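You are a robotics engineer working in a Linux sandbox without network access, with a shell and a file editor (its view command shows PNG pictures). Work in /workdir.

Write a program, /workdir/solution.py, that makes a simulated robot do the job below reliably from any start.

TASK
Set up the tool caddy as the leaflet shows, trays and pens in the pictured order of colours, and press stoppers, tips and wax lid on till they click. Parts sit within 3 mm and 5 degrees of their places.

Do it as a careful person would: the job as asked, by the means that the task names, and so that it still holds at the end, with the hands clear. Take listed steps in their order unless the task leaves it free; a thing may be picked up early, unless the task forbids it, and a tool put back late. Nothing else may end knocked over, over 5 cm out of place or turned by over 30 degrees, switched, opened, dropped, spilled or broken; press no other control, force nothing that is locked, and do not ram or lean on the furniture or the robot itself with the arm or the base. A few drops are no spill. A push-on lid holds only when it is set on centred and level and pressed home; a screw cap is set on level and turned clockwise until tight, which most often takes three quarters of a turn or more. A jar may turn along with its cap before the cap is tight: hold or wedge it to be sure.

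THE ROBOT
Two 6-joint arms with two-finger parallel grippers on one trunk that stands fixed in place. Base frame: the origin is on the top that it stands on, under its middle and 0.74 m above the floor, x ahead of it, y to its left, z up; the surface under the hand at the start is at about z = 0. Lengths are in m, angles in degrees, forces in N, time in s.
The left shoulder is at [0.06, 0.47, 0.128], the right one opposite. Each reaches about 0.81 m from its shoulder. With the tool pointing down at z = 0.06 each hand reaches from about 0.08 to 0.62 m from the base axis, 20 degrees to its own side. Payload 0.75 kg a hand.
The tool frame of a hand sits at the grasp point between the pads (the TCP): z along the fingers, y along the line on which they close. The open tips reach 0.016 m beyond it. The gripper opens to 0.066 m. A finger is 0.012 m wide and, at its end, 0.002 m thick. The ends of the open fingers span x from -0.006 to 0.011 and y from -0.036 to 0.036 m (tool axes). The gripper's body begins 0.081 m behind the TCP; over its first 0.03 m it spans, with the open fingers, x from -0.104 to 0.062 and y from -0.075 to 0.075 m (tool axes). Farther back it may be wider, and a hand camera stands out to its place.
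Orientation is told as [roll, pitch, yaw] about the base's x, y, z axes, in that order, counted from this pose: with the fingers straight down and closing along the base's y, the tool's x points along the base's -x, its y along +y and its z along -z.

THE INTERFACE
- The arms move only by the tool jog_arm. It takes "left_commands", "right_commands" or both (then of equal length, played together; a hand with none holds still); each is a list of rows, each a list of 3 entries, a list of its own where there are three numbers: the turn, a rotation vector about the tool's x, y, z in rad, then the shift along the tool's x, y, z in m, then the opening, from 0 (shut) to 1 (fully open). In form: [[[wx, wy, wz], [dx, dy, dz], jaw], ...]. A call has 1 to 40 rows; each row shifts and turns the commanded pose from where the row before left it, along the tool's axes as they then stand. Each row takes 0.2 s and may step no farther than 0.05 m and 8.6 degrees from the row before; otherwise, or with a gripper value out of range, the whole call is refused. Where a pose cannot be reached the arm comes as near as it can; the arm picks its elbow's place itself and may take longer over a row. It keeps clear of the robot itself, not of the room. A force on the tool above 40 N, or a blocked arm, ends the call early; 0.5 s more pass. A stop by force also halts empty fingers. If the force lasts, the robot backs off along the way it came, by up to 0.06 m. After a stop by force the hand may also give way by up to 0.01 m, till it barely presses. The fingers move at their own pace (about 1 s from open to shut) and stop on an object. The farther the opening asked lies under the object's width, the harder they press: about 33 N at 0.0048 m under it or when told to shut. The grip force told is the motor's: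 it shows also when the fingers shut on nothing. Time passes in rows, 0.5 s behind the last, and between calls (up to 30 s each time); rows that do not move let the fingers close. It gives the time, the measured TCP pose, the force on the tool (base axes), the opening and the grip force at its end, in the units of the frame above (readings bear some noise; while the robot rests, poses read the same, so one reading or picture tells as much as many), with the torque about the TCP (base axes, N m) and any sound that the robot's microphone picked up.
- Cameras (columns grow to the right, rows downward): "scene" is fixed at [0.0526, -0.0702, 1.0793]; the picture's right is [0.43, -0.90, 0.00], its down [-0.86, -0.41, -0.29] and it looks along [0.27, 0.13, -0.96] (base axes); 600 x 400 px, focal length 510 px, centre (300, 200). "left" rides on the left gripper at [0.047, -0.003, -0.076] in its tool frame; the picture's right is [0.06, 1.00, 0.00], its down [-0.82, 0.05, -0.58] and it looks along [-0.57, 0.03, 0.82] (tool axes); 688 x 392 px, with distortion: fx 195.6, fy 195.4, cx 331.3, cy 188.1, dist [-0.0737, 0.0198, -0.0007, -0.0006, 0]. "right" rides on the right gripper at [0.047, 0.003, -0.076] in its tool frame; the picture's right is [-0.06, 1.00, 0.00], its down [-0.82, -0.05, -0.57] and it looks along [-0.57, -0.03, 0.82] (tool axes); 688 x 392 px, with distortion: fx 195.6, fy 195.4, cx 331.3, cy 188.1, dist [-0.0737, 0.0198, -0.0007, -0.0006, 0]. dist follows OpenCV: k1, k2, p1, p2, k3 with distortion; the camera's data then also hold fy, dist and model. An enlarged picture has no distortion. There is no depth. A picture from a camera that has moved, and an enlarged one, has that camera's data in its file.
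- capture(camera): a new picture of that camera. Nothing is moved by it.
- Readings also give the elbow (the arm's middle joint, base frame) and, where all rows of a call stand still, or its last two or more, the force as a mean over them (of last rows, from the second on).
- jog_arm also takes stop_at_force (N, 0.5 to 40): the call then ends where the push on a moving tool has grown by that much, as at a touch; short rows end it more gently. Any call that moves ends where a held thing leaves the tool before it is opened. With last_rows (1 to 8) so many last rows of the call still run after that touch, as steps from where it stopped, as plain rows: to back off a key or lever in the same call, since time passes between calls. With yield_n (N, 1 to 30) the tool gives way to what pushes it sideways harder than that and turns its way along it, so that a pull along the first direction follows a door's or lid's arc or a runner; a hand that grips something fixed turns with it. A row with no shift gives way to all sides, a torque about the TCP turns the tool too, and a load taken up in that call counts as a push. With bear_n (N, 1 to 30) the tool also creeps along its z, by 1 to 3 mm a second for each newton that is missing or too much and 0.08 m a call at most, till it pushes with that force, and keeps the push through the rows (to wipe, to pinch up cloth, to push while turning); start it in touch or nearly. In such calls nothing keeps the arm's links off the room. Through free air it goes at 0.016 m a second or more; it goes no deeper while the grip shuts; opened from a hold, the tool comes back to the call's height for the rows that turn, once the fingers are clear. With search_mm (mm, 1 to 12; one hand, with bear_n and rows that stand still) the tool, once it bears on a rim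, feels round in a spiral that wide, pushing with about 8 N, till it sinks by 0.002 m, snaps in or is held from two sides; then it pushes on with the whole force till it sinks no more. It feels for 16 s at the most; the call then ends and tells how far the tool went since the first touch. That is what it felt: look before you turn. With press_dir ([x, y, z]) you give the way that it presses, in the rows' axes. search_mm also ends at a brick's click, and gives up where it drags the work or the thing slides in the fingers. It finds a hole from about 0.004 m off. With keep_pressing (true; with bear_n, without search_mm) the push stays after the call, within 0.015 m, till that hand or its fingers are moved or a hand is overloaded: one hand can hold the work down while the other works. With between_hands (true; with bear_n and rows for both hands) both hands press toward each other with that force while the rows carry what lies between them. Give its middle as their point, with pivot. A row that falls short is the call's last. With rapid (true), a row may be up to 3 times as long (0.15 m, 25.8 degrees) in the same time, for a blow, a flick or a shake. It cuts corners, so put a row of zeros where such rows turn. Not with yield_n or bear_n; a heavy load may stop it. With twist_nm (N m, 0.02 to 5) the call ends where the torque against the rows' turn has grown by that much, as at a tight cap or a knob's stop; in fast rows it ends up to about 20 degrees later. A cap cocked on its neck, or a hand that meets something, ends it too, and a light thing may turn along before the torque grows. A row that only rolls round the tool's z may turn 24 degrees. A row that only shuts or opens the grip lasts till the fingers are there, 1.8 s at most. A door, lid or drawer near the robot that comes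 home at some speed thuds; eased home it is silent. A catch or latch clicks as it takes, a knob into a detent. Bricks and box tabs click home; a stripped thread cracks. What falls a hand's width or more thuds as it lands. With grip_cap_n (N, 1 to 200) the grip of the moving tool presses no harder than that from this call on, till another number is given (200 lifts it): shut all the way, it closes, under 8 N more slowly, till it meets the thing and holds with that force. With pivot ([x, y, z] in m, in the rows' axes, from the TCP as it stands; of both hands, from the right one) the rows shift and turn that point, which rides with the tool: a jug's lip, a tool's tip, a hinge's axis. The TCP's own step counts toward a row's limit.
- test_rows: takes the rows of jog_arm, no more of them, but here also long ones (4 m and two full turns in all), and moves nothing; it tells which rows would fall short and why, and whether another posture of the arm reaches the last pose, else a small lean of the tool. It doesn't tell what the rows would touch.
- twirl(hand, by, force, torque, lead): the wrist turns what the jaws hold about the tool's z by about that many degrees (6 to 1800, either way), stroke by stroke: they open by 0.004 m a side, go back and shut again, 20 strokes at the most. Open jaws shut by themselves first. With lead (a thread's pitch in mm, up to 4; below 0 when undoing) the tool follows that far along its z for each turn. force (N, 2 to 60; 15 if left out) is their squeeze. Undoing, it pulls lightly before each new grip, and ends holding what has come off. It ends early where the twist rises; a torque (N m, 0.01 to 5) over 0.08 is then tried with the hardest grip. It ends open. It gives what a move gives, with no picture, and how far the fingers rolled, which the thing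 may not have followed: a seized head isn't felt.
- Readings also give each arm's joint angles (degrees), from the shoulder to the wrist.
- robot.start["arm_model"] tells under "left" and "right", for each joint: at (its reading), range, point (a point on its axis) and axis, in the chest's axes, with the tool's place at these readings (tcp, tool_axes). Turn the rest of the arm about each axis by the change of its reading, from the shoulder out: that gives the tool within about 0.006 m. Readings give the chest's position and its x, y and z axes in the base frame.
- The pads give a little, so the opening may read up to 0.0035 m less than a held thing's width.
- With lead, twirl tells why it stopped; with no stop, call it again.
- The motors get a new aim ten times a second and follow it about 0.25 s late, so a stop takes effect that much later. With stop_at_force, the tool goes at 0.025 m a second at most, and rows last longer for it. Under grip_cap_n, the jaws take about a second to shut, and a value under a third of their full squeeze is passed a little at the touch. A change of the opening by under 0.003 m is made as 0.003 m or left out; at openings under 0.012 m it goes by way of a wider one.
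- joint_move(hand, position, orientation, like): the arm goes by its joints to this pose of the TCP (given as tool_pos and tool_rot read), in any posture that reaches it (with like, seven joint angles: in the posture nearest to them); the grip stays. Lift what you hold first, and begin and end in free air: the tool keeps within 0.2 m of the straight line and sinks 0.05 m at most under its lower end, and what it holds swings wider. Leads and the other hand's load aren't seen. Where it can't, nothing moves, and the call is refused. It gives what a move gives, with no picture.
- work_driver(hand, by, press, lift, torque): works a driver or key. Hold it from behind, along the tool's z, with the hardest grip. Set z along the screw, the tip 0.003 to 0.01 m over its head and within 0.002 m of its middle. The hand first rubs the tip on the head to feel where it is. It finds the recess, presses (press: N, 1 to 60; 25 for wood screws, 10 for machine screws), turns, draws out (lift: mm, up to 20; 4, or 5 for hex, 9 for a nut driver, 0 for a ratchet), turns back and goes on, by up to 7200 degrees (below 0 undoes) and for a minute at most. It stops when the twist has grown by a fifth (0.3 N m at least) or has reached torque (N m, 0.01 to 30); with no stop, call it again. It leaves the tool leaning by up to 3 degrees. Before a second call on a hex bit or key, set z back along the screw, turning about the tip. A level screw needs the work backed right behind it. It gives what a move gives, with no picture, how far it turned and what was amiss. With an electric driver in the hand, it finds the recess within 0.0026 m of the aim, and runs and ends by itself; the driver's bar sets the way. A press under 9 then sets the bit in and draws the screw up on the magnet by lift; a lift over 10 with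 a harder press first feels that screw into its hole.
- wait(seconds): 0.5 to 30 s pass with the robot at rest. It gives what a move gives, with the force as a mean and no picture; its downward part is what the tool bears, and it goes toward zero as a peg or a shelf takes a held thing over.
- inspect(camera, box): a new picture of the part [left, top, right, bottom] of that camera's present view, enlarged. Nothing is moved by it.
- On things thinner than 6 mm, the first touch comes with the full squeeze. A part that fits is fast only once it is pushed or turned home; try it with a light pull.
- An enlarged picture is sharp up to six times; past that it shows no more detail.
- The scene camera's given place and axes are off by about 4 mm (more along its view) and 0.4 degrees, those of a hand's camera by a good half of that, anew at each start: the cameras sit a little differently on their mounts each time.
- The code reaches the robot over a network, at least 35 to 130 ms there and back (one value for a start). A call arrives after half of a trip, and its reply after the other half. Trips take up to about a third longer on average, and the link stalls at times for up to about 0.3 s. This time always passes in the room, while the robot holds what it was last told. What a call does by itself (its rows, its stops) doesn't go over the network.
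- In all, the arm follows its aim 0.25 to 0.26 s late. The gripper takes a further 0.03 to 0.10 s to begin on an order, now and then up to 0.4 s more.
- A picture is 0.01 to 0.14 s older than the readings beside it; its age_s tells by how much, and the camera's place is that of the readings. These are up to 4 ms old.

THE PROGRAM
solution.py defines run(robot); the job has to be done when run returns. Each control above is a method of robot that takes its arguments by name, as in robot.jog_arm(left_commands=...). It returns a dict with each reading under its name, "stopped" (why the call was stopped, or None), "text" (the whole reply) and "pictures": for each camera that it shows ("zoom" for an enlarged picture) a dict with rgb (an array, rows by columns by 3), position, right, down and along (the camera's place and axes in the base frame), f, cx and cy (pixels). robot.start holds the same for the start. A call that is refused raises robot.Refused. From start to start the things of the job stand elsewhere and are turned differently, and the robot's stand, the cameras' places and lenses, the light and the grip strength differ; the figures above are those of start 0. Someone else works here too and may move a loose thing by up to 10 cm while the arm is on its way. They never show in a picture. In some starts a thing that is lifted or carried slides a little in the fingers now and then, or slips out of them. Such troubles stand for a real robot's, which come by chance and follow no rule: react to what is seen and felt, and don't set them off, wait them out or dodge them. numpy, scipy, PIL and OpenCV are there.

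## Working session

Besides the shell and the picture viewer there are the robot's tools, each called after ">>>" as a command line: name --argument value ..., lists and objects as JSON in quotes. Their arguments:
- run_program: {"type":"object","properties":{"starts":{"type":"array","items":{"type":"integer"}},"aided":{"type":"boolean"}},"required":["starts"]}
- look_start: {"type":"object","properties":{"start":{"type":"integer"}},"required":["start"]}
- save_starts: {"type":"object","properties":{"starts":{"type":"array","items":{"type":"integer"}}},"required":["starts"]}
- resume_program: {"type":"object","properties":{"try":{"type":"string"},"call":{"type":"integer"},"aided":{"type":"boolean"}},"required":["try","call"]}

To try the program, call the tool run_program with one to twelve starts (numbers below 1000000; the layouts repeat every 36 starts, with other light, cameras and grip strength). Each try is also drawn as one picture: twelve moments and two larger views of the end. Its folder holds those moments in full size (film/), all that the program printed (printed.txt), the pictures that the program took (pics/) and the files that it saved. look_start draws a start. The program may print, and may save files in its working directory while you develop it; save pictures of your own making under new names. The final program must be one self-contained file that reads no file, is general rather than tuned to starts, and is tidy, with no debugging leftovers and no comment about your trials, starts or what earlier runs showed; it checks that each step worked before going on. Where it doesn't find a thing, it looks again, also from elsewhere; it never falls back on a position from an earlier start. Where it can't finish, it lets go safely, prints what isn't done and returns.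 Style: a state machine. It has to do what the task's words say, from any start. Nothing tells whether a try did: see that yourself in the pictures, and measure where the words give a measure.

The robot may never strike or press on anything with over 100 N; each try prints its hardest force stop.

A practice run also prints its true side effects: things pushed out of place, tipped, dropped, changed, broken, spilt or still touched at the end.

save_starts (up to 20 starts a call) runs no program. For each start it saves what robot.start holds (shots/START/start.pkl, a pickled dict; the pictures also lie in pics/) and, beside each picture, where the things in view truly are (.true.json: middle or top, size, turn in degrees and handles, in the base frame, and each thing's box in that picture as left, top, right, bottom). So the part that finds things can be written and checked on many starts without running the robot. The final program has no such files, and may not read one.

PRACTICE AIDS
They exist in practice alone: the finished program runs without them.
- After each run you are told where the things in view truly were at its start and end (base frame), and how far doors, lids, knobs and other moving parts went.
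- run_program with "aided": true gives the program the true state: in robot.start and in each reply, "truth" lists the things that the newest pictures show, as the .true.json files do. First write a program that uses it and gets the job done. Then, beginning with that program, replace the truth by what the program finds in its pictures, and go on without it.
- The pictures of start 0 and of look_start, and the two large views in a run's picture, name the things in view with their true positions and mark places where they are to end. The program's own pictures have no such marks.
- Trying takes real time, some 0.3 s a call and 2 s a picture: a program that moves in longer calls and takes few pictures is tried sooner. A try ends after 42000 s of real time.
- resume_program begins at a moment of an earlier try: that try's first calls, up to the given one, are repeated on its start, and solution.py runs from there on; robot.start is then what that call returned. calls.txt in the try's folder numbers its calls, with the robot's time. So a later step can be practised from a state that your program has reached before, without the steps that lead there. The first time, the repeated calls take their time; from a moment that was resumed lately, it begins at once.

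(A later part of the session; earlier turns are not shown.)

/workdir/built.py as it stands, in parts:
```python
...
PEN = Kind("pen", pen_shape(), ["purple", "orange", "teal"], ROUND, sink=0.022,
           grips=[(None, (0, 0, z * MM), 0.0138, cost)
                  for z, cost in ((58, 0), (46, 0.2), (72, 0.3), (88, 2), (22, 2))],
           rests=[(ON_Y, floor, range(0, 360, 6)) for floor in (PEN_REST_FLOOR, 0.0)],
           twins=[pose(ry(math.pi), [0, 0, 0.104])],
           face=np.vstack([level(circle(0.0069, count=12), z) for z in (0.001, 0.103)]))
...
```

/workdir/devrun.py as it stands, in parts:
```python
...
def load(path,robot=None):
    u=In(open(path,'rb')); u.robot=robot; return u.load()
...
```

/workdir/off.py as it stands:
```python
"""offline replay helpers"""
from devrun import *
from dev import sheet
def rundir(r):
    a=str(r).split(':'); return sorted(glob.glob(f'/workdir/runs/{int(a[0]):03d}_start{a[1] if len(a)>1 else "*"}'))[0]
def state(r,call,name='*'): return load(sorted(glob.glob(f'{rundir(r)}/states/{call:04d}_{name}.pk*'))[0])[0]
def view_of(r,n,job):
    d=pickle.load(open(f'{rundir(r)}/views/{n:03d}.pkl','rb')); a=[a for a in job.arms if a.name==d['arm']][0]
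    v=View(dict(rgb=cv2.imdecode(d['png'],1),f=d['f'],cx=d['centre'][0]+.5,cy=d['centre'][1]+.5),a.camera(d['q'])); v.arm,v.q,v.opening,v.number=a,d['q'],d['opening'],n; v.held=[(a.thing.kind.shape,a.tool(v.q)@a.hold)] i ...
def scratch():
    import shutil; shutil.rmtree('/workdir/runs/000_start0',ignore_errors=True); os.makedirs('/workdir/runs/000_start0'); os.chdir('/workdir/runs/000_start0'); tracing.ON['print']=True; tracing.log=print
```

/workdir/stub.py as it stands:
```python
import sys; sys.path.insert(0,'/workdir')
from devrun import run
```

>>> run_program --starts '[1008,1045,1082,1119,1156,1193,1230,1267,1304,1341,1378,1415]'

```text
start 1008: the program ran to its end; ended at 977 s after 590 calls; force stops 0; side effects: none; picture: runs/039_start1008/film.png
truly, at the start (base frame, m): tool caddy middle [0.334, 0.006, 0.017], turned -91.0 degrees; spouted tray middle [0.258, 0.269, 0.009], turned 154.0 degrees; spouted tray middle [0.12, 0.113, 0.009], turned -9.0 degrees; spouted tray middle [0.379, 0.41, 0.009], turned 52.0 degrees; spouted tray middle [0.469, 0.205, 0.009], turned 5.0 degrees; resin pen middle [0.252, -0.351, 0.019], turned -80.0 degrees; resin pen middle [0.236, -0.255, 0.019], turned -80.0 degrees; resin pen middle [0.244, -0.304, 0.019], turned -80.0 degrees; wax pot middle [0.193, -0.163, 0.011], turned 42.0 degrees; spout stopper middle [0.385, 0.303, 0.005], turned 79.0 degrees; spout stopper middle [0.155, 0.299, 0.005], turned -133.0 degrees; spout stopper middle [0.546, 0.283, 0.005], turned -39.0 degrees; spout stopper middle [0.395, 0.175, 0.005], turned 30.0 degrees; placer tip middle [0.362, -0.171, 0.007], turned 131.0 degrees; placer tip middle [0.355, -0.292, 0.007], turned -114.0 degrees; placer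 tip middle [0.359, -0.443, 0.007], turned 107.0 degrees
truly, at the end (base frame, m): tool caddy middle [0.334, 0.006, 0.017], turned -91.0 degrees; spouted tray middle [0.312, 0.102, 0.021], turned -92.0 degrees; spouted tray middle [0.309, 0.039, 0.021], turned -92.0 degrees; spouted tray middle [0.308, -0.025, 0.021], turned -91.0 degrees; spouted tray middle [0.305, -0.09, 0.021], turned -91.0 degrees; resin pen middle [0.394, 0.1, 0.068], turned 96.0 degrees; resin pen middle [0.394, 0.04, 0.068], turned 108.0 degrees; resin pen middle [0.392, -0.019, 0.068], turned 65.0 degrees; wax pot middle [0.39, -0.091, 0.023], turned 144.0 degrees; spout stopper middle [0.345, -0.026, 0.029], turned 88.0 degrees; spout stopper middle [0.349, 0.101, 0.029], turned 88.0 degrees; spout stopper middle [0.346, 0.037, 0.029], turned 88.0 degrees; spout stopper middle [0.342, -0.091, 0.029], turned 89.0 degrees; placer tip middle [0.392, -0.019, 0.129], turned -91.0 degrees; placer tip middle [0.394, 0.04, 0.129], turned -92.0 degrees; placer tip middle [0.394, 0.1, 0.129], turned -92.0 degrees
The caddy is set up.

start 1045: the program ran to its end; ended at 917 s after 564 calls; force stops 0; side effects: none; picture: runs/039_start1045/film.png
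truly, at the start (base frame, m): tool caddy middle [0.377, -0.056, 0.017], turned -99.0 degrees; spouted tray middle [0.231, 0.185, 0.009], turned -145.0 degrees; spouted tray middle [0.161, 0.319, 0.009], turned -149.0 degrees; spouted tray middle [0.38, 0.291, 0.009], turned 156.0 degrees; spouted tray middle [0.146, -0.026, 0.009], turned 82.0 degrees; resin pen middle [0.222, -0.356, 0.019], turned -52.0 degrees; resin pen middle [0.161, -0.28, 0.019], turned -52.0 degrees; resin pen middle [0.192, -0.319, 0.019], turned -52.0 degrees; wax pot middle [0.129, -0.106, 0.011], turned 152.0 degrees; spout stopper middle [0.446, 0.366, 0.005], turned -164.0 degrees; spout stopper middle [0.417, 0.209, 0.005], turned 31.0 degrees; spout stopper middle [0.31, 0.244, 0.005], turned 169.0 degrees; spout stopper middle [0.356, 0.144, 0.005], turned 145.0 degrees; placer tip middle [0.21, -0.108, 0.007], turned -48.0 degrees; placer tip middle [0.372, -0.427, 0.007], turned -1.0 degrees; placer tip middle [0.349, -0.294, 0.007], turned -134.0 degrees
truly, at the end (base frame, m): tool caddy middle [0.377, -0.056, 0.017], turned -99.0 degrees; spouted tray middle [0.367, 0.043, 0.021], turned -99.0 degrees; spouted tray middle [0.357, -0.019, 0.021], turned -100.0 degrees; spouted tray middle [0.347, -0.084, 0.021], turned -99.0 degrees; spouted tray middle [0.336, -0.146, 0.021], turned -99.0 degrees; resin pen middle [0.45, 0.029, 0.068], turned 113.0 degrees; resin pen middle [0.44, -0.029, 0.068], turned 75.0 degrees; resin pen middle [0.43, -0.089, 0.068], turned 135.0 degrees; wax pot middle [0.418, -0.159, 0.023], turned -18.0 degrees; spout stopper middle [0.373, -0.152, 0.029], turned 81.0 degrees; spout stopper middle [0.383, -0.089, 0.029], turned 81.0 degrees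; spout stopper middle [0.393, -0.026, 0.029], turned 81.0 degrees; spout stopper middle [0.404, 0.037, 0.029], turned 81.0 degrees; placer tip middle [0.43, -0.089, 0.129], turned -100.0 degrees; placer tip middle [0.45, 0.029, 0.129], turned -100.0 degrees; placer tip middle [0.44, -0.029, 0.129], turned -99.0 degrees
The caddy is set up.

start 1082: the program ran to its end; ended at 983 s after 572 calls; force stops 0; side effects: none; picture: runs/039_start1082/film.png
truly, at the start (base frame, m): tool caddy middle [0.349, -0.027, 0.017], turned -92.0 degrees; spouted tray middle [0.382, 0.427, 0.009], turned -54.0 degrees; spouted tray middle [0.219, 0.173, 0.009], turned 8.0 degrees; spouted tray middle [0.626, 0.252, 0.009], turned 124.0 degrees; spouted tray middle [0.172, 0.042, 0.009], turned -85.0 degrees; resin pen middle [0.242, -0.365, 0.019], turned -89.0 degrees; resin pen middle [0.24, -0.267, 0.019], turned -89.0 degrees; resin pen middle [0.241, -0.317, 0.019], turned -89.0 degrees; wax pot middle [0.196, -0.169, 0.011], turned -74.0 degrees; spout stopper middle [0.473, 0.225, 0.005], turned 123.0 degrees; spout stopper middle [0.295, 0.273, 0.005], turned 56.0 degrees; spout stopper middle [0.297, 0.369, 0.005], turned 62.0 degrees; spout stopper middle [0.403, 0.156, 0.005], turned -137.0 degrees; placer tip middle [0.47, -0.004, 0.007], turned -161.0 degrees; placer tip middle [0.421, -0.272, 0.007], turned -159.0 degrees; wax pot lid middle [0.449, -0.21, 0.006], turned -147.0 degrees
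truly, at the end (base frame, m): tool caddy middle [0.349, -0.027, 0.017], turned -92.0 degrees; spouted tray middle [0.327, 0.07, 0.021], turned -92.0 degrees; spouted tray middle [0.325, 0.006, 0.021], turned -91.0 degrees; spouted tray middle [0.323, -0.058, 0.021], turned -92.0 degrees; spouted tray middle [0.321, -0.121, 0.021], turned -92.0 degrees; resin pen middle [0.411, 0.068, 0.068], turned 84.0 degrees; resin pen middle [0.24, -0.267, 0.019], turned -89.0 degrees; resin pen middle [0.241, -0.317, 0.019], turned -89.0 degrees; wax pot middle [0.405, -0.124, 0.023], turned -78.0 degrees; spout stopper middle [0.364, 0.068, 0.029], turned 89.0 degrees; spout stopper middle [0.358, -0.122, 0.029], turned -91.0 degrees; spout stopper middle [0.362, 0.005, 0.029], turned 89.0 degrees; spout stopper middle [0.36, -0.059, 0.029], turned 88.0 degrees; placer tip middle [0.47, -0.004, 0.007], turned -161.0 degrees; placer tip middle [0.411, 0.068, 0.129], turned -92.0 degrees; placer tip middle [0.421, -0.272, 0.007], turned -159.0 degrees
orange pen: it was not where it was thought to be
orange pen: no grasp takes it to its place
orange pen: no grasp takes it to its place
teal pen: no grasp takes it to its place
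teal pen: no grasp takes it to its place
teal pen: no grasp takes it to its place
orange pen: no grasp takes it to its place
teal pen: no grasp takes it to its place
orange pen: no grasp takes it to its place
teal pen: no grasp takes it to its place
orange pen: no grasp takes it to its place
teal pen: no grasp takes it to its place
orange pen: no grasp takes it to its place
teal pen: no grasp takes it to its place
orange pen: no grasp takes it to its place
teal pen: no grasp takes it to its place
teal pen: no grasp takes it to its place
teal pen: no grasp takes it to its place
teal pen: no grasp takes it to its place
teal pen: no grasp takes it to its place
orange pen: no grasp takes it to its place
orange pen: no grasp takes it to its place
orange pen: no grasp takes it to its place
orange pen: no grasp takes it to its place
Not done: teal pen, orange pen, tip of the orange pen, tip of the teal pen

start 1119: the program ran to its end; ended at 1079 s after 657 calls; force stops 0; side effects: none; picture: runs/039_start1119/film.png
truly, at the start (base frame, m): tool caddy middle [0.226, -0.001, 0.017], turned 165.0 degrees; spouted tray middle [0.232, 0.266, 0.009], turned 126.0 degrees; spouted tray middle [0.374, 0.442, 0.009], turned 18.0 degrees; spouted tray middle [0.231, 0.41, 0.009], turned -35.0 degrees; spouted tray middle [0.374, 0.18, 0.009], turned 63.0 degrees; resin pen middle [0.264, -0.363, 0.019], turned -60.0 degrees; resin pen middle [0.215, -0.278, 0.019], turned -60.0 degrees; resin pen middle [0.24, -0.322, 0.019], turned -60.0 degrees; wax pot middle [0.435, -0.066, 0.011], turned -177.0 degrees; spout stopper middle [0.653, 0.159, 0.005], turned -53.0 degrees; spout stopper middle [0.421, 0.089, 0.005], turned 77.0 degrees; spout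 stopper middle [0.584, 0.316, 0.005], turned 75.0 degrees; spout stopper middle [0.519, 0.312, 0.005], turned 34.0 degrees; placer tip middle [0.338, -0.166, 0.007], turned 146.0 degrees; placer tip middle [0.415, -0.416, 0.007], turned -138.0 degrees; placer tip middle [0.497, -0.377, 0.007], turned -83.0 degrees
truly, at the end (base frame, m): tool caddy middle [0.225, -0.001, 0.017], turned 165.0 degrees; spouted tray middle [0.324, -0.002, 0.021], turned 165.0 degrees; spouted tray middle [0.263, 0.015, 0.021], turned 165.0 degrees; spouted tray middle [0.202, 0.032, 0.021], turned 165.0 degrees; spouted tray middle [0.14, 0.049, 0.021], turned 165.0 degrees; resin pen middle [0.303, -0.083, 0.068], turned -102.0 degrees; resin pen middle [0.245, -0.067, 0.068], turned -98.0 degrees; resin pen middle [0.187, -0.051, 0.068], turned 111.0 degrees; wax pot middle [0.118, -0.032, 0.023], turned 13.0 degrees; spout stopper middle [0.13, 0.014, 0.029], turned -15.0 degrees; spout stopper middle [0.192, -0.004, 0.029], turned -15.0 degrees; spout stopper middle [0.314, -0.038, 0.029], turned -16.0 degrees; spout stopper middle [0.253, -0.02, 0.029], turned -15.0 degrees; placer tip middle [0.245, -0.067, 0.129], turned -16.0 degrees; placer tip middle [0.187, -0.051, 0.129], turned 165.0 degrees; placer tip middle [0.303, -0.083, 0.129], turned -15.0 degrees
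The caddy is set up.

start 1156: the program ran to its end; ended at 978 s after 619 calls; force stops 0; side effects: none; picture: runs/039_start1156/film.png
truly, at the start (base frame, m): tool caddy middle [0.314, -0.059, 0.017], turned -90.0 degrees; spouted tray middle [0.4, 0.244, 0.009], turned 52.0 degrees; spouted tray middle [0.283, 0.277, 0.009], turned 132.0 degrees; spouted tray middle [0.406, 0.356, 0.009], turned -162.0 degrees; spouted tray middle [0.158, 0.17, 0.009], turned -85.0 degrees; resin pen middle [0.417, -0.404, 0.019], turned -63.0 degrees; resin pen middle [0.373, -0.317, 0.019], turned -63.0 degrees; resin pen middle [0.396, -0.361, 0.019], turned -63.0 degrees; wax pot middle [0.443, -0.185, 0.011], turned -20.0 degrees; spout stopper middle [0.336, 0.41, 0.005], turned -13.0 degrees; spout stopper middle [0.219, 0.422, 0.005], turned -119.0 degrees; spout stopper middle [0.408, 0.148, 0.005], turned -10.0 degrees; spout stopper middle [0.548, 0.33, 0.005], turned 37.0 degrees; placer tip middle [0.229, -0.331, 0.007], turned -93.0 degrees; placer tip middle [0.266, -0.292, 0.007], turned 77.0 degrees; wax pot lid middle [0.462, -0.084, 0.006], turned 63.0 degrees
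truly, at the end (base frame, m): tool caddy middle [0.314, -0.059, 0.017], turned -90.0 degrees; spouted tray middle [0.289, 0.037, 0.021], turned -90.0 degrees; spouted tray middle [0.288, -0.026, 0.021], turned -90.0 degrees; spouted tray middle [0.288, -0.091, 0.021], turned -91.0 degrees; spouted tray middle [0.288, -0.154, 0.021], turned -91.0 degrees; resin pen middle [0.373, 0.037, 0.068], turned 85.0 degrees; resin pen middle [0.372, -0.023, 0.068], turned 71.0 degrees; resin pen middle [0.372, -0.083, 0.068], turned 97.0 degrees; wax pot middle [0.373, -0.155, 0.023], turned -99.0 degrees; spout stopper middle [0.325, -0.091, 0.029], turned 89.0 degrees; spout stopper middle [0.326, 0.036, 0.029], turned 90.0 degrees; spout stopper middle [0.325, -0.155, 0.029], turned 89.0 degrees; spout stopper middle [0.325, -0.026, 0.029], turned 90.0 degrees; placer tip middle [0.373, 0.037, 0.13], turned -90.0 degrees; placer tip middle [0.372, -0.083, 0.129], turned 90.0 degrees; placer tip middle [0.372, -0.023, 0.129], turned -88.0 degrees
The caddy is set up.

start 1193: the program ran to its end; ended at 1051 s after 656 calls; force stops 0; side effects: none; picture: runs/039_start1193/film.png
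truly, at the start (base frame, m): tool caddy middle [0.241, 0.197, 0.017], turned 1.0 degrees; spouted tray middle [0.23, 0.511, 0.009], turned -115.0 degrees; spouted tray middle [0.395, 0.51, 0.009], turned -6.0 degrees; spouted tray middle [0.463, 0.608, 0.009], turned 106.0 degrees; spouted tray middle [0.03, 0.27, 0.009], turned 175.0 degrees; resin pen middle [0.239, -0.12, 0.019], turned -102.0 degrees; resin pen middle [0.26, -0.024, 0.019], turned -102.0 degrees; resin pen middle [0.249, -0.073, 0.019], turned -102.0 degrees; wax pot middle [0.4, 0.072, 0.011], turned 0.0 degrees; spout stopper middle [0.276, 0.416, 0.005], turned -124.0 degrees; spout stopper middle [0.37, 0.704, 0.005], turned -179.0 degrees; spout stopper middle [0.11, 0.651, 0.005], turned -5.0 degrees; spout stopper middle [0.205, 0.385, 0.005], turned 51.0 degrees; placer tip middle [0.341, 0.333, 0.007], turned -120.0 degrees; placer tip middle [0.334, -0.175, 0.007], turned 175.0 degrees; placer tip middle [0.466, -0.158, 0.007], turned 17.0 degrees
truly, at the end (base frame, m): tool caddy middle [0.241, 0.198, 0.017], turned 1.0 degrees; spouted tray middle [0.146, 0.171, 0.021], turned 1.0 degrees; spouted tray middle [0.21, 0.172, 0.021], turned 1.0 degrees; spouted tray middle [0.274, 0.173, 0.021], turned 1.0 degrees; spouted tray middle [0.338, 0.173, 0.021], turned 1.0 degrees; resin pen middle [0.145, 0.254, 0.068], turned 131.0 degrees; resin pen middle [0.204, 0.255, 0.068], turned -158.0 degrees; resin pen middle [0.265, 0.256, 0.068], turned 141.0 degrees; wax pot middle [0.336, 0.257, 0.023], turned 117.0 degrees; spout stopper middle [0.338, 0.21, 0.029], turned -179.0 degrees; spout stopper middle [0.145, 0.208, 0.029], turned -179.0 degrees; spout stopper middle [0.21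, 0.209, 0.029], turned 1.0 degrees; placer tip middle [0.145, 0.254, 0.129], turned -179.0 degrees; placer tip middle [0.205, 0.255, 0.129], turned 1.0 degrees; placer tip middle [0.265, 0.256, 0.129], turned 0.0 degrees; wax pot lid middle [0.336, 0.257, 0.033], turned -85.0 degrees
The caddy is set up.

start 1230: the program ran to its end; ended at 1066 s after 662 calls; force stops 0; side effects: none; picture: runs/039_start1230/film.png
truly, at the start (base frame, m): tool caddy middle [0.312, 0.034, 0.017], turned -11.0 degrees; spouted tray middle [0.285, 0.214, 0.009], turned 172.0 degrees; spouted tray middle [0.432, 0.211, 0.009], turned 174.0 degrees; spouted tray middle [0.312, 0.363, 0.009], turned -34.0 degrees; spouted tray middle [0.087, 0.158, 0.009], turned 132.0 degrees; resin pen middle [0.379, -0.352, 0.019], turned -104.0 degrees; resin pen middle [0.402, -0.257, 0.019], turned -104.0 degrees; resin pen middle [0.39, -0.305, 0.019], turned -104.0 degrees; wax pot middle [0.121, -0.078, 0.011], turned 154.0 degrees; spout stopper middle [0.351, 0.225, 0.005], turned 101.0 degrees; spout stopper middle [0.355, 0.176, 0.005], turned -2.0 degrees; spout stopper middle [0.418, 0.355, 0.005], turned -55.0 degrees; spout stopper middle [0.203, 0.368, 0.005], turned -78.0 degrees; placer tip middle [0.263, -0.103, 0.007], turned -49.0 degrees; placer tip middle [0.166, -0.187, 0.007], turned 154.0 degrees; placer tip middle [0.489, -0.297, 0.007], turned 69.0 degrees
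truly, at the end (base frame, m): tool caddy middle [0.312, 0.034, 0.017], turned -11.0 degrees; spouted tray middle [0.213, 0.028, 0.021], turned -11.0 degrees; spouted tray middle [0.276, 0.014, 0.021], turned -11.0 degrees; spouted tray middle [0.338, 0.003, 0.021], turned -11.0 degrees; spouted tray middle [0.401, -0.009, 0.021], turned -11.0 degrees; resin pen middle [0.229, 0.11, 0.068], turned 132.0 degrees; resin pen middle [0.288, 0.099, 0.068], turned -164.0 degrees; resin pen middle [0.346, 0.087, 0.068], turned -166.0 degrees; wax pot middle [0.417, 0.073, 0.023], turned 101.0 degrees; spout stopper middle [0.345, 0.039, 0.029], turned -11.0 degrees; spout stopper middle [0.283, 0.051, 0.029], turned -11.0 degrees; spout stopper middle [0.408, 0.027, 0.029], turned -11.0 degrees; spout stopper middle [0.22, 0.064, 0.029], turned -11.0 degrees; placer tip middle [0.346, 0.087, 0.129], turned -11.0 degrees; placer tip middle [0.288, 0.099, 0.129], turned 169.0 degrees; placer tip middle [0.229, 0.11, 0.129], turned 169.0 degrees
white tray: it has moved
The caddy is set up.

start 1267: the program ran to its end; ended at 978 s after 600 calls; force stops 0; side effects: none; picture: runs/039_start1267/film.png
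truly, at the start (base frame, m): tool caddy middle [0.258, 0.087, 0.017], turned 28.0 degrees; spouted tray middle [0.466, 0.097, 0.009], turned -176.0 degrees; spouted tray middle [0.369, 0.547, 0.009], turned 93.0 degrees; spouted tray middle [0.59, 0.363, 0.009], turned 173.0 degrees; spouted tray middle [0.195, 0.327, 0.009], turned 93.0 degrees; resin pen middle [0.283, -0.238, 0.019], turned -101.0 degrees; resin pen middle [0.301, -0.142, 0.019], turned -101.0 degrees; resin pen middle [0.292, -0.191, 0.019], turned -101.0 degrees; wax pot middle [0.464, -0.075, 0.011], turned -80.0 degrees; spout stopper middle [0.395, 0.284, 0.005], turned -49.0 degrees; spout stopper middle [0.456, 0.256, 0.005], turned -161.0 degrees; spout stopper middle [0.489, 0.384, 0.005], turned -138.0 degrees; spout stopper middle [0.335, 0.425, 0.005], turned 22.0 degrees; placer tip middle [0.477, 0.002, 0.007], turned 58.0 degrees; placer tip middle [0.198, -0.175, 0.007], turned 131.0 degrees; placer tip middle [0.447, -0.163, 0.007], turned 40.0 degrees
truly, at the end (base frame, m): tool caddy middle [0.258, 0.088, 0.017], turned 28.0 degrees; spouted tray middle [0.185, 0.02, 0.021], turned 28.0 degrees; spouted tray middle [0.241, 0.049, 0.021], turned 27.0 degrees; spouted tray middle [0.298, 0.078, 0.021], turned 28.0 degrees; spouted tray middle [0.355, 0.108, 0.021], turned 27.0 degrees; resin pen middle [0.146, 0.094, 0.068], turned -161.0 degrees; resin pen middle [0.199, 0.123, 0.068], turned -130.0 degrees; resin pen middle [0.253, 0.15, 0.068], turned -141.0 degrees; wax pot middle [0.316, 0.184, 0.023], turned -128.0 degrees; spout stopper middle [0.224, 0.082, 0.029], turned -152.0 degrees; spout stopper middle [0.167, 0.052, 0.029], turned 28.0 degrees; spout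 stopper middle [0.338, 0.141, 0.029], turned -153.0 degrees; spout stopper middle [0.281, 0.111, 0.029], turned -152.0 degrees; placer tip middle [0.146, 0.094, 0.129], turned 27.0 degrees; placer tip middle [0.253, 0.15, 0.129], turned 28.0 degrees; placer tip middle [0.199, 0.122, 0.129], turned 27.0 degrees
tip of the orange pen: it has moved
The caddy is set up.

start 1304: the program ran to its end; ended at 996 s after 611 calls; force stops 0; side effects: none; picture: runs/039_start1304/film.png
truly, at the start (base frame, m): tool caddy middle [0.28, 0.03, 0.017], turned -90.0 degrees; spouted tray middle [0.127, 0.306, 0.009], turned -104.0 degrees; spouted tray middle [0.331, 0.3, 0.009], turned -123.0 degrees; spouted tray middle [0.29, 0.406, 0.009], turned -92.0 degrees; spouted tray middle [0.109, 0.047, 0.009], turned -151.0 degrees; resin pen middle [0.226, -0.301, 0.019], turned -100.0 degrees; resin pen middle [0.243, -0.205, 0.019], turned -100.0 degrees; resin pen middle [0.234, -0.254, 0.019], turned -100.0 degrees; wax pot middle [0.082, -0.093, 0.011], turned -90.0 degrees; spout stopper middle [0.4, 0.09, 0.005], turned -26.0 degrees; spout stopper middle [0.467, 0.394, 0.005], turned 124.0 degrees; spout stopper middle [0.395, 0.384, 0.005], turned -96.0 degrees; spout stopper middle [0.428, 0.299, 0.005], turned -149.0 degrees; placer tip middle [0.415, 0.022, 0.007], turned -117.0 degrees; placer tip middle [0.398, -0.349, 0.007], turned -138.0 degrees; placer tip middle [0.41, -0.229, 0.007], turned -101.0 degrees
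truly, at the end (base frame, m): tool caddy middle [0.28, 0.03, 0.017], turned -90.0 degrees; spouted tray middle [0.254, 0.126, 0.021], turned -90.0 degrees; spouted tray middle [0.254, 0.062, 0.021], turned -90.0 degrees; spouted tray middle [0.254, -0.003, 0.021], turned -90.0 degrees; spouted tray middle [0.254, -0.066, 0.021], turned -90.0 degrees; resin pen middle [0.338, 0.126, 0.068], turned 113.0 degrees; resin pen middle [0.337, 0.066, 0.068], turned 98.0 degrees; resin pen middle [0.338, 0.007, 0.068], turned 69.0 degrees; wax pot middle [0.337, -0.066, 0.023], turned 98.0 degrees; spout stopper middle [0.291, 0.126, 0.029], turned 90.0 degrees; spout stopper middle [0.291, -0.066, 0.029], turned 91.0 degrees; spout stopper middle [0.291, -0.002, 0.029], turned 90.0 degrees; spout stopper middle [0.291, 0.062, 0.029], turned 90.0 degrees; placer tip middle [0.337, 0.066, 0.129], turned -90.0 degrees; placer tip middle [0.338, 0.007, 0.129], turned -90.0 degrees; placer tip middle [0.338, 0.126, 0.129], turned -90.0 degrees
green tray: it has moved
The caddy is set up.

start 1341: the program ran to its end; ended at 933 s after 518 calls; force stops 0; side effects: none; picture: runs/039_start1341/film.png
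truly, at the start (base frame, m): tool caddy middle [0.25, -0.066, 0.017], turned -172.0 degrees; spouted tray middle [0.346, 0.302, 0.009], turned -71.0 degrees; spouted tray middle [0.461, 0.121, 0.009], turned -9.0 degrees; spouted tray middle [0.495, 0.407, 0.009], turned -119.0 degrees; spouted tray middle [0.304, 0.17, 0.009], turned -91.0 degrees; resin pen middle [0.236, -0.4, 0.019], turned -105.0 degrees; resin pen middle [0.261, -0.306, 0.019], turned -105.0 degrees; resin pen middle [0.248, -0.354, 0.019], turned -105.0 degrees; wax pot middle [0.19, -0.221, 0.011], turned -102.0 degrees; spout stopper middle [0.219, 0.144, 0.005], turned -100.0 degrees; spout stopper middle [0.247, 0.102, 0.005], turned 124.0 degrees; spout stopper middle [0.443, -0.049, 0.005], turned -6.0 degrees; spout stopper middle [0.318, 0.089, 0.005], turned 167.0 degrees; placer tip middle [0.398, 0.162, 0.007], turned -108.0 degrees; placer tip middle [0.266, -0.246, 0.007], turned 86.0 degrees; wax pot lid middle [0.137, 0.091, 0.006], turned -24.0 degrees
truly, at the end (base frame, m): tool caddy middle [0.25, -0.066, 0.017], turned -172.0 degrees; spouted tray middle [0.341, -0.027, 0.021], turned -171.0 degrees; spouted tray middle [0.277, -0.035, 0.021], turned -172.0 degrees; spouted tray middle [0.215, -0.045, 0.021], turned -172.0 degrees; spouted tray middle [0.152, -0.054, 0.021], turned -171.0 degrees; resin pen middle [0.353, -0.11, 0.068], turned 172.0 degrees; resin pen middle [0.261, -0.307, 0.019], turned -105.0 degrees; resin pen middle [0.248, -0.355, 0.019], turned -105.0 degrees; wax pot middle [0.163, -0.137, 0.023], turned 137.0 degrees; spout stopper middle [0.283, -0.072, 0.029], turned 8.0 degrees; spout stopper middle [0.22, -0.081, 0.029], turned 7.0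 degrees; spout stopper middle [0.157, -0.091, 0.029], turned -172.0 degrees; spout stopper middle [0.347, -0.064, 0.029], turned 9.0 degrees; placer tip middle [0.398, 0.162, 0.007], turned -108.0 degrees; placer tip middle [0.354, -0.11, 0.129], turned -173.0 degrees; placer tip middle [0.266, -0.246, 0.007], turned 86.0 degrees
orange pen: it was not where it was thought to be
orange pen: no grasp takes it to its place
orange pen: no grasp takes it to its place
teal pen: no grasp takes it to its place
teal pen: no grasp takes it to its place
teal pen: no grasp takes it to its place
orange pen: no grasp takes it to its place
teal pen: no grasp takes it to its place
orange pen: no grasp takes it to its place
teal pen: no grasp takes it to its place
orange pen: no grasp takes it to its place
teal pen: no grasp takes it to its place
orange pen: no grasp takes it to its place
teal pen: no grasp takes it to its place
orange pen: no grasp takes it to its place
teal pen: no grasp takes it to its place
teal pen: no grasp takes it to its place
teal pen: no grasp takes it to its place
teal pen: no grasp takes it to its place
teal pen: no grasp takes it to its place
orange pen: no grasp takes it to its place
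orange pen: no grasp takes it to its place
orange pen: no grasp takes it to its place
orange pen: no grasp takes it to its place
Not done: teal pen, orange pen, tip of the orange pen, tip of the teal pen

start 1378: the program ran to its end; ended at 1011 s after 615 calls; force stops 0; side effects: none; picture: runs/039_start1378/film.png
truly, at the start (base frame, m): tool caddy middle [0.365, -0.003, 0.017], turned -100.0 degrees; spouted tray middle [0.52, 0.391, 0.009], turned 59.0 degrees; spouted tray middle [0.371, 0.266, 0.009], turned 75.0 degrees; spouted tray middle [0.395, 0.463, 0.009], turned 127.0 degrees; spouted tray middle [0.178, 0.105, 0.009], turned -51.0 degrees; resin pen middle [0.242, -0.397, 0.019], turned -82.0 degrees; resin pen middle [0.228, -0.3, 0.019], turned -82.0 degrees; resin pen middle [0.235, -0.35, 0.019], turned -82.0 degrees; wax pot middle [0.209, -0.169, 0.011], turned 129.0 degrees; spout stopper middle [0.269, 0.199, 0.005], turned -143.0 degrees; spout stopper middle [0.461, 0.214, 0.005], turned -179.0 degrees; spout stopper middle [0.333, 0.348, 0.005], turned -10.0 degrees; spout stopper middle [0.161, 0.204, 0.005], turned 40.0 degrees; placer tip middle [0.204, -0.064, 0.007], turned 124.0 degrees; placer tip middle [0.29, -0.238, 0.007], turned 49.0 degrees; placer tip middle [0.41, -0.37, 0.007], turned 61.0 degrees
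truly, at the end (base frame, m): tool caddy middle [0.365, -0.003, 0.017], turned -100.0 degrees; spouted tray middle [0.358, 0.096, 0.021], turned -100.0 degrees; spouted tray middle [0.345, 0.034, 0.021], turned -101.0 degrees; spouted tray middle [0.334, -0.03, 0.021], turned -101.0 degrees; spouted tray middle [0.323, -0.093, 0.021], turned -101.0 degrees; resin pen middle [0.44, 0.081, 0.068], turned 90.0 degrees; resin pen middle [0.429, 0.023, 0.068], turned 88.0 degrees; resin pen middle [0.418, -0.037, 0.068], turned 47.0 degrees; wax pot middle [0.406, -0.107, 0.023], turned -118.0 degrees; spout stopper middle [0.394, 0.089, 0.029], turned 80.0 degrees; spout stopper middle [0.371, -0.037, 0.029], turned 79.0 degrees; spout stopper middle [0.359, -0.1, 0.029], turned 80.0 degrees; spout stopper middle [0.382, 0.027, 0.029], turned 79.0 degrees; placer tip middle [0.418, -0.037, 0.129], turned -101.0 degrees; placer tip middle [0.44, 0.081, 0.129], turned 79.0 degrees; placer tip middle [0.429, 0.022, 0.129], turned -99.0 degrees
The caddy is set up.

start 1415: the program ran to its end; ended at 1071 s after 614 calls; force stops 0; side effects: none; picture: runs/039_start1415/film.png
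truly, at the start (base frame, m): tool caddy middle [0.33, 0.08, 0.017], turned -90.0 degrees; spouted tray middle [0.068, 0.181, 0.009], turned 39.0 degrees; spouted tray middle [0.6, 0.4, 0.009], turned -61.0 degrees; spouted tray middle [0.221, 0.483, 0.009], turned 148.0 degrees; spouted tray middle [0.332, 0.321, 0.009], turned 148.0 degrees; resin pen middle [0.314, -0.307, 0.019], turned -85.0 degrees; resin pen middle [0.305, -0.21, 0.019], turned -85.0 degrees; resin pen middle [0.31, -0.259, 0.019], turned -85.0 degrees; wax pot middle [0.32, -0.105, 0.011], turned 160.0 degrees; spout stopper middle [0.506, 0.29, 0.005], turned -125.0 degrees; spout stopper middle [0.439, 0.436, 0.005], turned -149.0 degrees; spout stopper middle [0.464, 0.215, 0.005], turned 5.0 degrees; spout stopper middle [0.426, 0.341, 0.005], turned 17.0 degrees; placer tip middle [0.46, 0.08, 0.007], turned 58.0 degrees; placer tip middle [0.409, -0.22, 0.007], turned 143.0 degrees; placer tip middle [0.211, -0.198, 0.007], turned 101.0 degrees
truly, at the end (base frame, m): tool caddy middle [0.33, 0.084, 0.017], turned -91.0 degrees; spouted tray middle [0.305, 0.179, 0.021], turned -91.0 degrees; spouted tray middle [0.305, 0.115, 0.021], turned -91.0 degrees; spouted tray middle [0.304, 0.051, 0.021], turned -91.0 degrees; spouted tray middle [0.302, -0.013, 0.021], turned -91.0 degrees; resin pen middle [0.389, 0.179, 0.068], turned 157.0 degrees; resin pen middle [0.422, 0.102, 0.007], turned 178.0 degrees; resin pen middle [0.388, 0.06, 0.068], turned -172.0 degrees; wax pot middle [0.392, -0.017, 0.031], turned 48.0 degrees; spout stopper middle [0.342, 0.115, 0.029], turned 89.0 degrees; spout stopper middle [0.342, 0.179, 0.029], turned 89.0 degrees; spout stopper middle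 [0.341, 0.051, 0.029], turned 89.0 degrees; spout stopper middle [0.339, -0.013, 0.029], turned 89.0 degrees; placer tip middle [0.389, 0.179, 0.129], turned 90.0 degrees; placer tip middle [0.409, -0.22, 0.007], turned 143.0 degrees; placer tip middle [0.388, 0.06, 0.129], turned -91.0 degrees
wax pot: it has moved
orange pen: there is no free way
orange pen: it doesn't sit in the hand as it should
orange pen: it doesn't sit in the hand as it should
orange pen: no grasp takes it to its place
orange pen: no grasp takes it to its place
orange pen: no grasp takes it to its place
orange pen: no grasp takes it to its place
orange pen: no grasp takes it to its place
orange pen: no grasp takes it to its place
orange pen: no grasp takes it to its place
orange pen: no grasp takes it to its place
orange pen: no grasp takes it to its place
orange pen: no grasp takes it to its place
orange pen: no grasp takes it to its place
orange pen: no grasp takes it to its place
Not done: orange pen, tip of the orange pen
```

```bash
cd /workdir && cp solution.py built_039.py && cp stub.py solution.py && ls runs/039_start1415 && grep -n -i "heard\|thud" runs/039_start1415/calls.txt | head -40; head -3 runs/039_start1415/calls.txt | cut -c1-300
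```

```text
calls.txt
film
film.png
pics
printed.txt
solution.py
1 1.5 s joint_move
2 3.6 s joint_move
3 9.4 s jog_arm
```

View /workdir/runs/039_start1415/film.png

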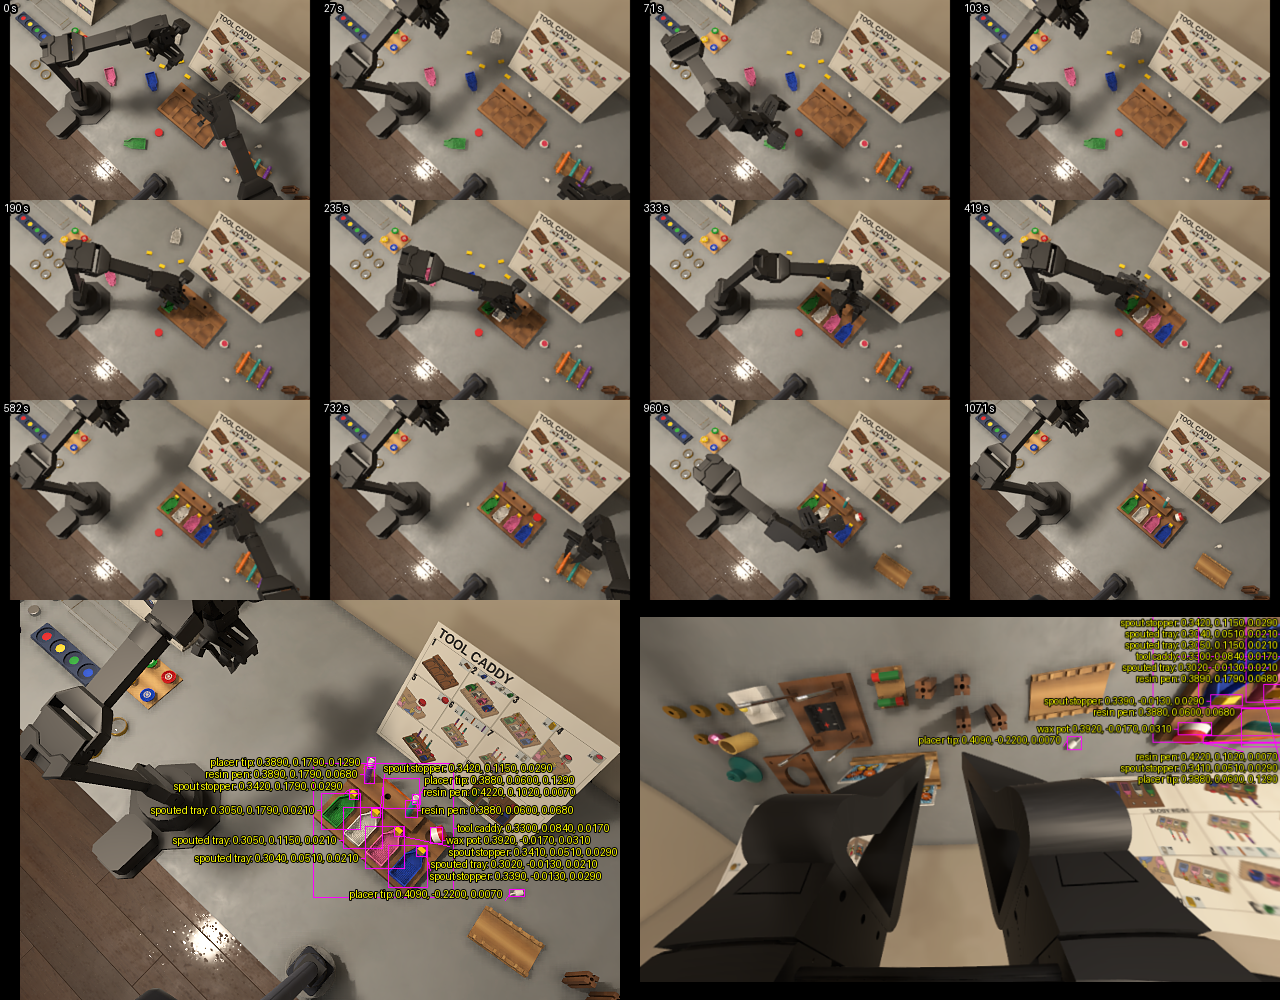

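>>> run_program --starts '[1082,1341,1415]'

```text
start 1082: the program ran to its end; ended at 694 s after 435 calls; force stops 0; side effects: none; picture: runs/040_start1082/film.png
truly, at the start (base frame, m): tool caddy middle [0.349, -0.027, 0.017], turned -92.0 degrees; spouted tray middle [0.382, 0.427, 0.009], turned -54.0 degrees; spouted tray middle [0.219, 0.173, 0.009], turned 8.0 degrees; spouted tray middle [0.626, 0.252, 0.009], turned 124.0 degrees; spouted tray middle [0.172, 0.042, 0.009], turned -85.0 degrees; resin pen middle [0.242, -0.365, 0.019], turned -89.0 degrees; resin pen middle [0.24, -0.267, 0.019], turned -89.0 degrees; resin pen middle [0.241, -0.317, 0.019], turned -89.0 degrees; wax pot middle [0.196, -0.169, 0.011], turned -74.0 degrees; spout stopper middle [0.473, 0.225, 0.005], turned 123.0 degrees; spout stopper middle [0.295, 0.273, 0.005], turned 56.0 degrees; spout stopper middle [0.297, 0.369, 0.005], turned 62.0 degrees; spout stopper middle [0.403, 0.156, 0.005], turned -137.0 degrees; placer tip middle [0.47, -0.004, 0.007], turned -161.0 degrees; placer tip middle [0.421, -0.272, 0.007], turned -159.0 degrees; wax pot lid middle [0.449, -0.21, 0.006], turned -147.0 degrees
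truly, at the end (base frame, m): tool caddy middle [0.349, -0.027, 0.017], turned -92.0 degrees; spouted tray middle [0.327, 0.07, 0.021], turned -92.0 degrees; spouted tray middle [0.324, 0.007, 0.021], turned -92.0 degrees; spouted tray middle [0.322, -0.058, 0.021], turned -92.0 degrees; spouted tray middle [0.321, -0.121, 0.021], turned -92.0 degrees; resin pen middle [0.242, -0.365, 0.019], turned -89.0 degrees; resin pen middle [0.24, -0.267, 0.019], turned -89.0 degrees; resin pen middle [0.241, -0.317, 0.019], turned -89.0 degrees; wax pot middle [0.404, -0.124, 0.023], turned -107.0 degrees; spout stopper middle [0.364, 0.069, 0.029], turned 89.0 degrees; spout stopper middle [0.358, -0.122, 0.029], turned 88.0 degrees; spout stopper middle [0.361, 0.006, 0.029], turned 88.0 degrees; spout stopper middle [0.359, -0.059, 0.029], turned 88.0 degrees; placer tip middle [0.47, -0.004, 0.007], turned -161.0 degrees; placer tip middle [0.421, -0.272, 0.007], turned -159.0 degrees; wax pot lid middle [0.404, -0.124, 0.033], turned 150.0 degrees
orange pen: it was not where it was thought to be
orange pen: no grasp takes it to its place
orange pen: no grasp takes it to its place
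teal pen: no grasp takes it to its place
teal pen: no grasp takes it to its place
teal pen: no grasp takes it to its place
orange pen: no grasp takes it to its place
teal pen: no grasp takes it to its place
Not done: purple pen, teal pen, orange pen, tip of the purple pen, tip of the orange pen, tip of the teal pen

start 1341: the program ran to its end; ended at 735 s after 439 calls; force stops 0; side effects: none; picture: runs/040_start1341/film.png
truly, at the start (base frame, m): tool caddy middle [0.25, -0.066, 0.017], turned -172.0 degrees; spouted tray middle [0.346, 0.302, 0.009], turned -71.0 degrees; spouted tray middle [0.461, 0.121, 0.009], turned -9.0 degrees; spouted tray middle [0.495, 0.407, 0.009], turned -119.0 degrees; spouted tray middle [0.304, 0.17, 0.009], turned -91.0 degrees; resin pen middle [0.236, -0.4, 0.019], turned -105.0 degrees; resin pen middle [0.261, -0.306, 0.019], turned -105.0 degrees; resin pen middle [0.248, -0.354, 0.019], turned -105.0 degrees; wax pot middle [0.19, -0.221, 0.011], turned -102.0 degrees; spout stopper middle [0.219, 0.144, 0.005], turned -100.0 degrees; spout stopper middle [0.247, 0.102, 0.005], turned 124.0 degrees; spout stopper middle [0.443, -0.049, 0.005], turned -6.0 degrees; spout stopper middle [0.318, 0.089, 0.005], turned 167.0 degrees; placer tip middle [0.398, 0.162, 0.007], turned -108.0 degrees; placer tip middle [0.266, -0.246, 0.007], turned 86.0 degrees; wax pot lid middle [0.137, 0.091, 0.006], turned -24.0 degrees
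truly, at the end (base frame, m): tool caddy middle [0.25, -0.066, 0.017], turned -172.0 degrees; spouted tray middle [0.341, -0.027, 0.021], turned -172.0 degrees; spouted tray middle [0.277, -0.035, 0.021], turned -172.0 degrees; spouted tray middle [0.215, -0.046, 0.021], turned -172.0 degrees; spouted tray middle [0.152, -0.055, 0.021], turned -171.0 degrees; resin pen middle [0.236, -0.4, 0.019], turned -105.0 degrees; resin pen middle [0.261, -0.306, 0.019], turned -105.0 degrees; resin pen middle [0.248, -0.354, 0.019], turned -105.0 degrees; wax pot middle [0.164, -0.138, 0.023], turned 128.0 degrees; spout stopper middle [0.283, -0.072, 0.029], turned 8.0 degrees; spout stopper middle [0.157, -0.091, 0.029], turned -172.0 degrees; spout stopper middle [0.22, -0.082, 0.029], turned -172.0 degrees; spout stopper middle [0.346, -0.063, 0.029], turned 8.0 degrees; placer tip middle [0.398, 0.162, 0.007], turned -108.0 degrees; placer tip middle [0.477, -0.319, 0.007], turned -151.0 degrees; placer tip middle [0.266, -0.246, 0.007], turned 86.0 degrees
white tray: it has moved
orange pen: it was not where it was thought to be
orange pen: no grasp takes it to its place
orange pen: no grasp takes it to its place
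teal pen: no grasp takes it to its place
teal pen: no grasp takes it to its place
teal pen: no grasp takes it to its place
orange pen: no grasp takes it to its place
Not done: purple pen, orange pen, teal pen, tip of the purple pen, tip of the orange pen, tip of the teal pen

start 1415: the program ran to its end; ended at 1069 s after 656 calls; force stops 0; side effects: none; picture: runs/040_start1415/film.png
truly, at the start (base frame, m): tool caddy middle [0.33, 0.08, 0.017], turned -90.0 degrees; spouted tray middle [0.068, 0.181, 0.009], turned 39.0 degrees; spouted tray middle [0.6, 0.4, 0.009], turned -61.0 degrees; spouted tray middle [0.221, 0.483, 0.009], turned 148.0 degrees; spouted tray middle [0.332, 0.321, 0.009], turned 148.0 degrees; resin pen middle [0.314, -0.307, 0.019], turned -85.0 degrees; resin pen middle [0.305, -0.21, 0.019], turned -85.0 degrees; resin pen middle [0.31, -0.259, 0.019], turned -85.0 degrees; wax pot middle [0.32, -0.105, 0.011], turned 160.0 degrees; spout stopper middle [0.506, 0.29, 0.005], turned -125.0 degrees; spout stopper middle [0.439, 0.436, 0.005], turned -149.0 degrees; spout stopper middle [0.464, 0.215, 0.005], turned 5.0 degrees; spout stopper middle [0.426, 0.341, 0.005], turned 17.0 degrees; placer tip middle [0.46, 0.08, 0.007], turned 58.0 degrees; placer tip middle [0.409, -0.22, 0.007], turned 143.0 degrees; placer tip middle [0.211, -0.198, 0.007], turned 101.0 degrees
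truly, at the end (base frame, m): tool caddy middle [0.33, 0.08, 0.017], turned -90.0 degrees; spouted tray middle [0.305, 0.176, 0.021], turned -90.0 degrees; spouted tray middle [0.305, 0.112, 0.021], turned -90.0 degrees; spouted tray middle [0.304, 0.048, 0.021], turned -90.0 degrees; spouted tray middle [0.303, -0.016, 0.021], turned -90.0 degrees; resin pen middle [0.388, 0.177, 0.068], turned 159.0 degrees; resin pen middle [0.388, 0.116, 0.068], turned -175.0 degrees; resin pen middle [0.388, 0.056, 0.068], turned 79.0 degrees; wax pot middle [0.388, -0.016, 0.023], turned -13.0 degrees; spout stopper middle [0.342, 0.112, 0.029], turned 90.0 degrees; spout stopper middle [0.342, 0.176, 0.029], turned 90.0 degrees; spout stopper middle [0.341, 0.048, 0.029], turned 89.0 degrees; spout stopper middle [0.34, -0.016, 0.029], turned 90.0 degrees; placer tip middle [0.388, 0.116, 0.129], turned -90.0 degrees; placer tip middle [0.388, 0.177, 0.129], turned 90.0 degrees; placer tip middle [0.388, 0.056, 0.129], turned -92.0 degrees
blue tray: it has moved
The caddy is set up.
```

```bash
cd /workdir && for s in 1082 1341; do grep -n "found pen\|locate .* pen\|examine .* pen\|SETBACK" runs/040_start$s/trace.txt | cut -c1-170 | head -24; done; python - <<'E'
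from off import *
import glob
for r in ('40:1082','40:1341'):
    f=sorted(glob.glob(rundir(r)+'/states/*_plan.pkl'))[-1]; job=load(f)[0]; print(f)
    for t in job.world.things:
        if t.kind is PEN: print(t.name,t.middle*1000,t.T[:3,2],t.T[2,3])
    for t,b in job.world.pen_rest.items(): print(t.name,[(x[0][:3,3]*1000).round() for x in b])
E
```

```text
37:    . found pen purple 2.15 [235.4 -364.4 19.2]
38:    . found pen orange 1.66 [326.3 -585.5 18.9]
39:    . found pen teal 2.14 [234.8 -316.3 19.0]
430:[399 t=609 cpu=51] locate orange pen
431:    . examine orange pen 121 1.16/0.05
432:    . examine orange pen 122 1.39/0.09
433:    . examine orange pen 123 1.30/0.08
436:    . found pen orange 1.89 [234.9 -267.1 19.1]
437:    SETBACK orange pen it was not where it was thought to be at search:93 call 421
440:[421 t=647 cpu=54] locate orange pen
441:    . examine orange pen 134 1.99/0.18
444:    SETBACK orange pen no grasp takes it to its place at choose:220 < plan:97 call 423
447:[423 t=651 cpu=60] locate orange pen
448:    . examine orange pen 135 1.99/0.18
451:    SETBACK orange pen no grasp takes it to its place at choose:220 < plan:97 call 425
454:[425 t=658 cpu=66] locate teal pen
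455:    . examine teal pen 136 1.97/0.05 2.01/0.16
458:    SETBACK teal pen no grasp takes it to its place at choose:220 < plan:97 call 427
461:[427 t=666 cpu=72] locate teal pen
462:    . examine teal pen 137 2.10/0.18 2.01/0.17
465:    SETBACK teal pen no grasp takes it to its place at choose:220 < plan:97 call 429
468:[429 t=673 cpu=77] locate teal pen
469:    . examine teal pen 138 2.13/0.17 2.00/0.16
472:    SETBACK teal pen no grasp takes it to its place at choose:220 < plan:97 call 431
37:    . found pen purple 2.16 [244.4 -397.3 19.0]
38:    . found pen orange 1.58 [345.5 -572.9 18.8]
39:    . found pen teal 2.16 [256.3 -350.8 18.8]
83:    SETBACK white tray it has moved at take:108 < pick:130 call 105
441:[405 t=654 cpu=49] locate orange pen
442:    . examine orange pen 125 1.44/0.03
443:    . examine orange pen 126 1.34/0.09
444:    . examine orange pen 127 1.21/0.00
447:    . found pen orange 1.90 [268.4 -302.0 19.3]
448:    SETBACK orange pen it was not where it was thought to be at search:93 call 427
451:[427 t=695 cpu=52] locate orange pen
452:    . examine orange pen 138 1.99/0.16
455:    SETBACK orange pen no grasp takes it to its place at choose:220 < plan:97 call 429
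458:[429 t=700 cpu=58] locate orange pen
459:    . examine orange pen 139 1.99/0.15
462:    SETBACK orange pen no grasp takes it to its place at choose:220 < plan:97 call 431
465:[431 t=707 cpu=64] locate teal pen
466:    . examine teal pen 140 2.15/0.13 2.00/0.13
469:    SETBACK teal pen no grasp takes it to its place at choose:220 < plan:97 call 433
472:[433 t=714 cpu=70] locate teal pen
473:    . examine teal pen 141 2.17/0.15 2.00/0.15
476:    SETBACK teal pen no grasp takes it to its place at choose:220 < plan:97 call 435
479:[435 t=720 cpu=75] locate teal pen
480:    . examine teal pen 142 2.17/0.15 2.00/0.17
/workdir/runs/040_start1082/states/0435_plan.pkl
purple pen [ 235.4184 -364.4317   19.1855] [-0.9999 -0.0132  0.0088] 0.018692381854042255
teal pen [ 235.488  -316.3278   20.2985] [-0.9996 -0.0207  0.0195] 0.019207282958557604
orange pen [ 234.2548 -266.0007   20.4471] [-0.9998 -0.016   0.0072] 0.020042198182163306
purple pen [array([ 274., -364.,   10.]), array([ 204., -365.,   10.]), array([ 239., -364.,    3.])]
orange pen [array([ 273., -265.,   10.]), array([ 203., -266.,   10.]), array([ 238., -266.,    3.])]
teal pen [array([ 274., -316.,   10.]), array([ 204., -317.,   10.]), array([ 239., -316.,    3.])]
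/workdir/runs/040_start1341/states/0439_plan.pkl
purple pen [ 244.4126 -397.3016   19.0315] [-0.9697  0.2444  0.002 ] 0.018921278986045207
orange pen [ 268.2283 -303.1571   20.1672] [-0.9696  0.2449 -0.0024] 0.02030094238926591
teal pen [ 255.8728 -351.0665   19.1509] [-0.9695  0.2449  0.0057] 0.018832924880308514
purple pen [array([ 282., -407.,   10.]), array([ 214., -390.,   10.]), array([ 248., -398.,    3.])]
orange pen [array([ 306., -313.,   10.]), array([ 238., -296.,   10.]), array([ 272., -304.,    3.])]
teal pen [array([ 294., -361.,   10.]), array([ 226., -343.,   10.]), array([ 260., -352.,    3.])]
```

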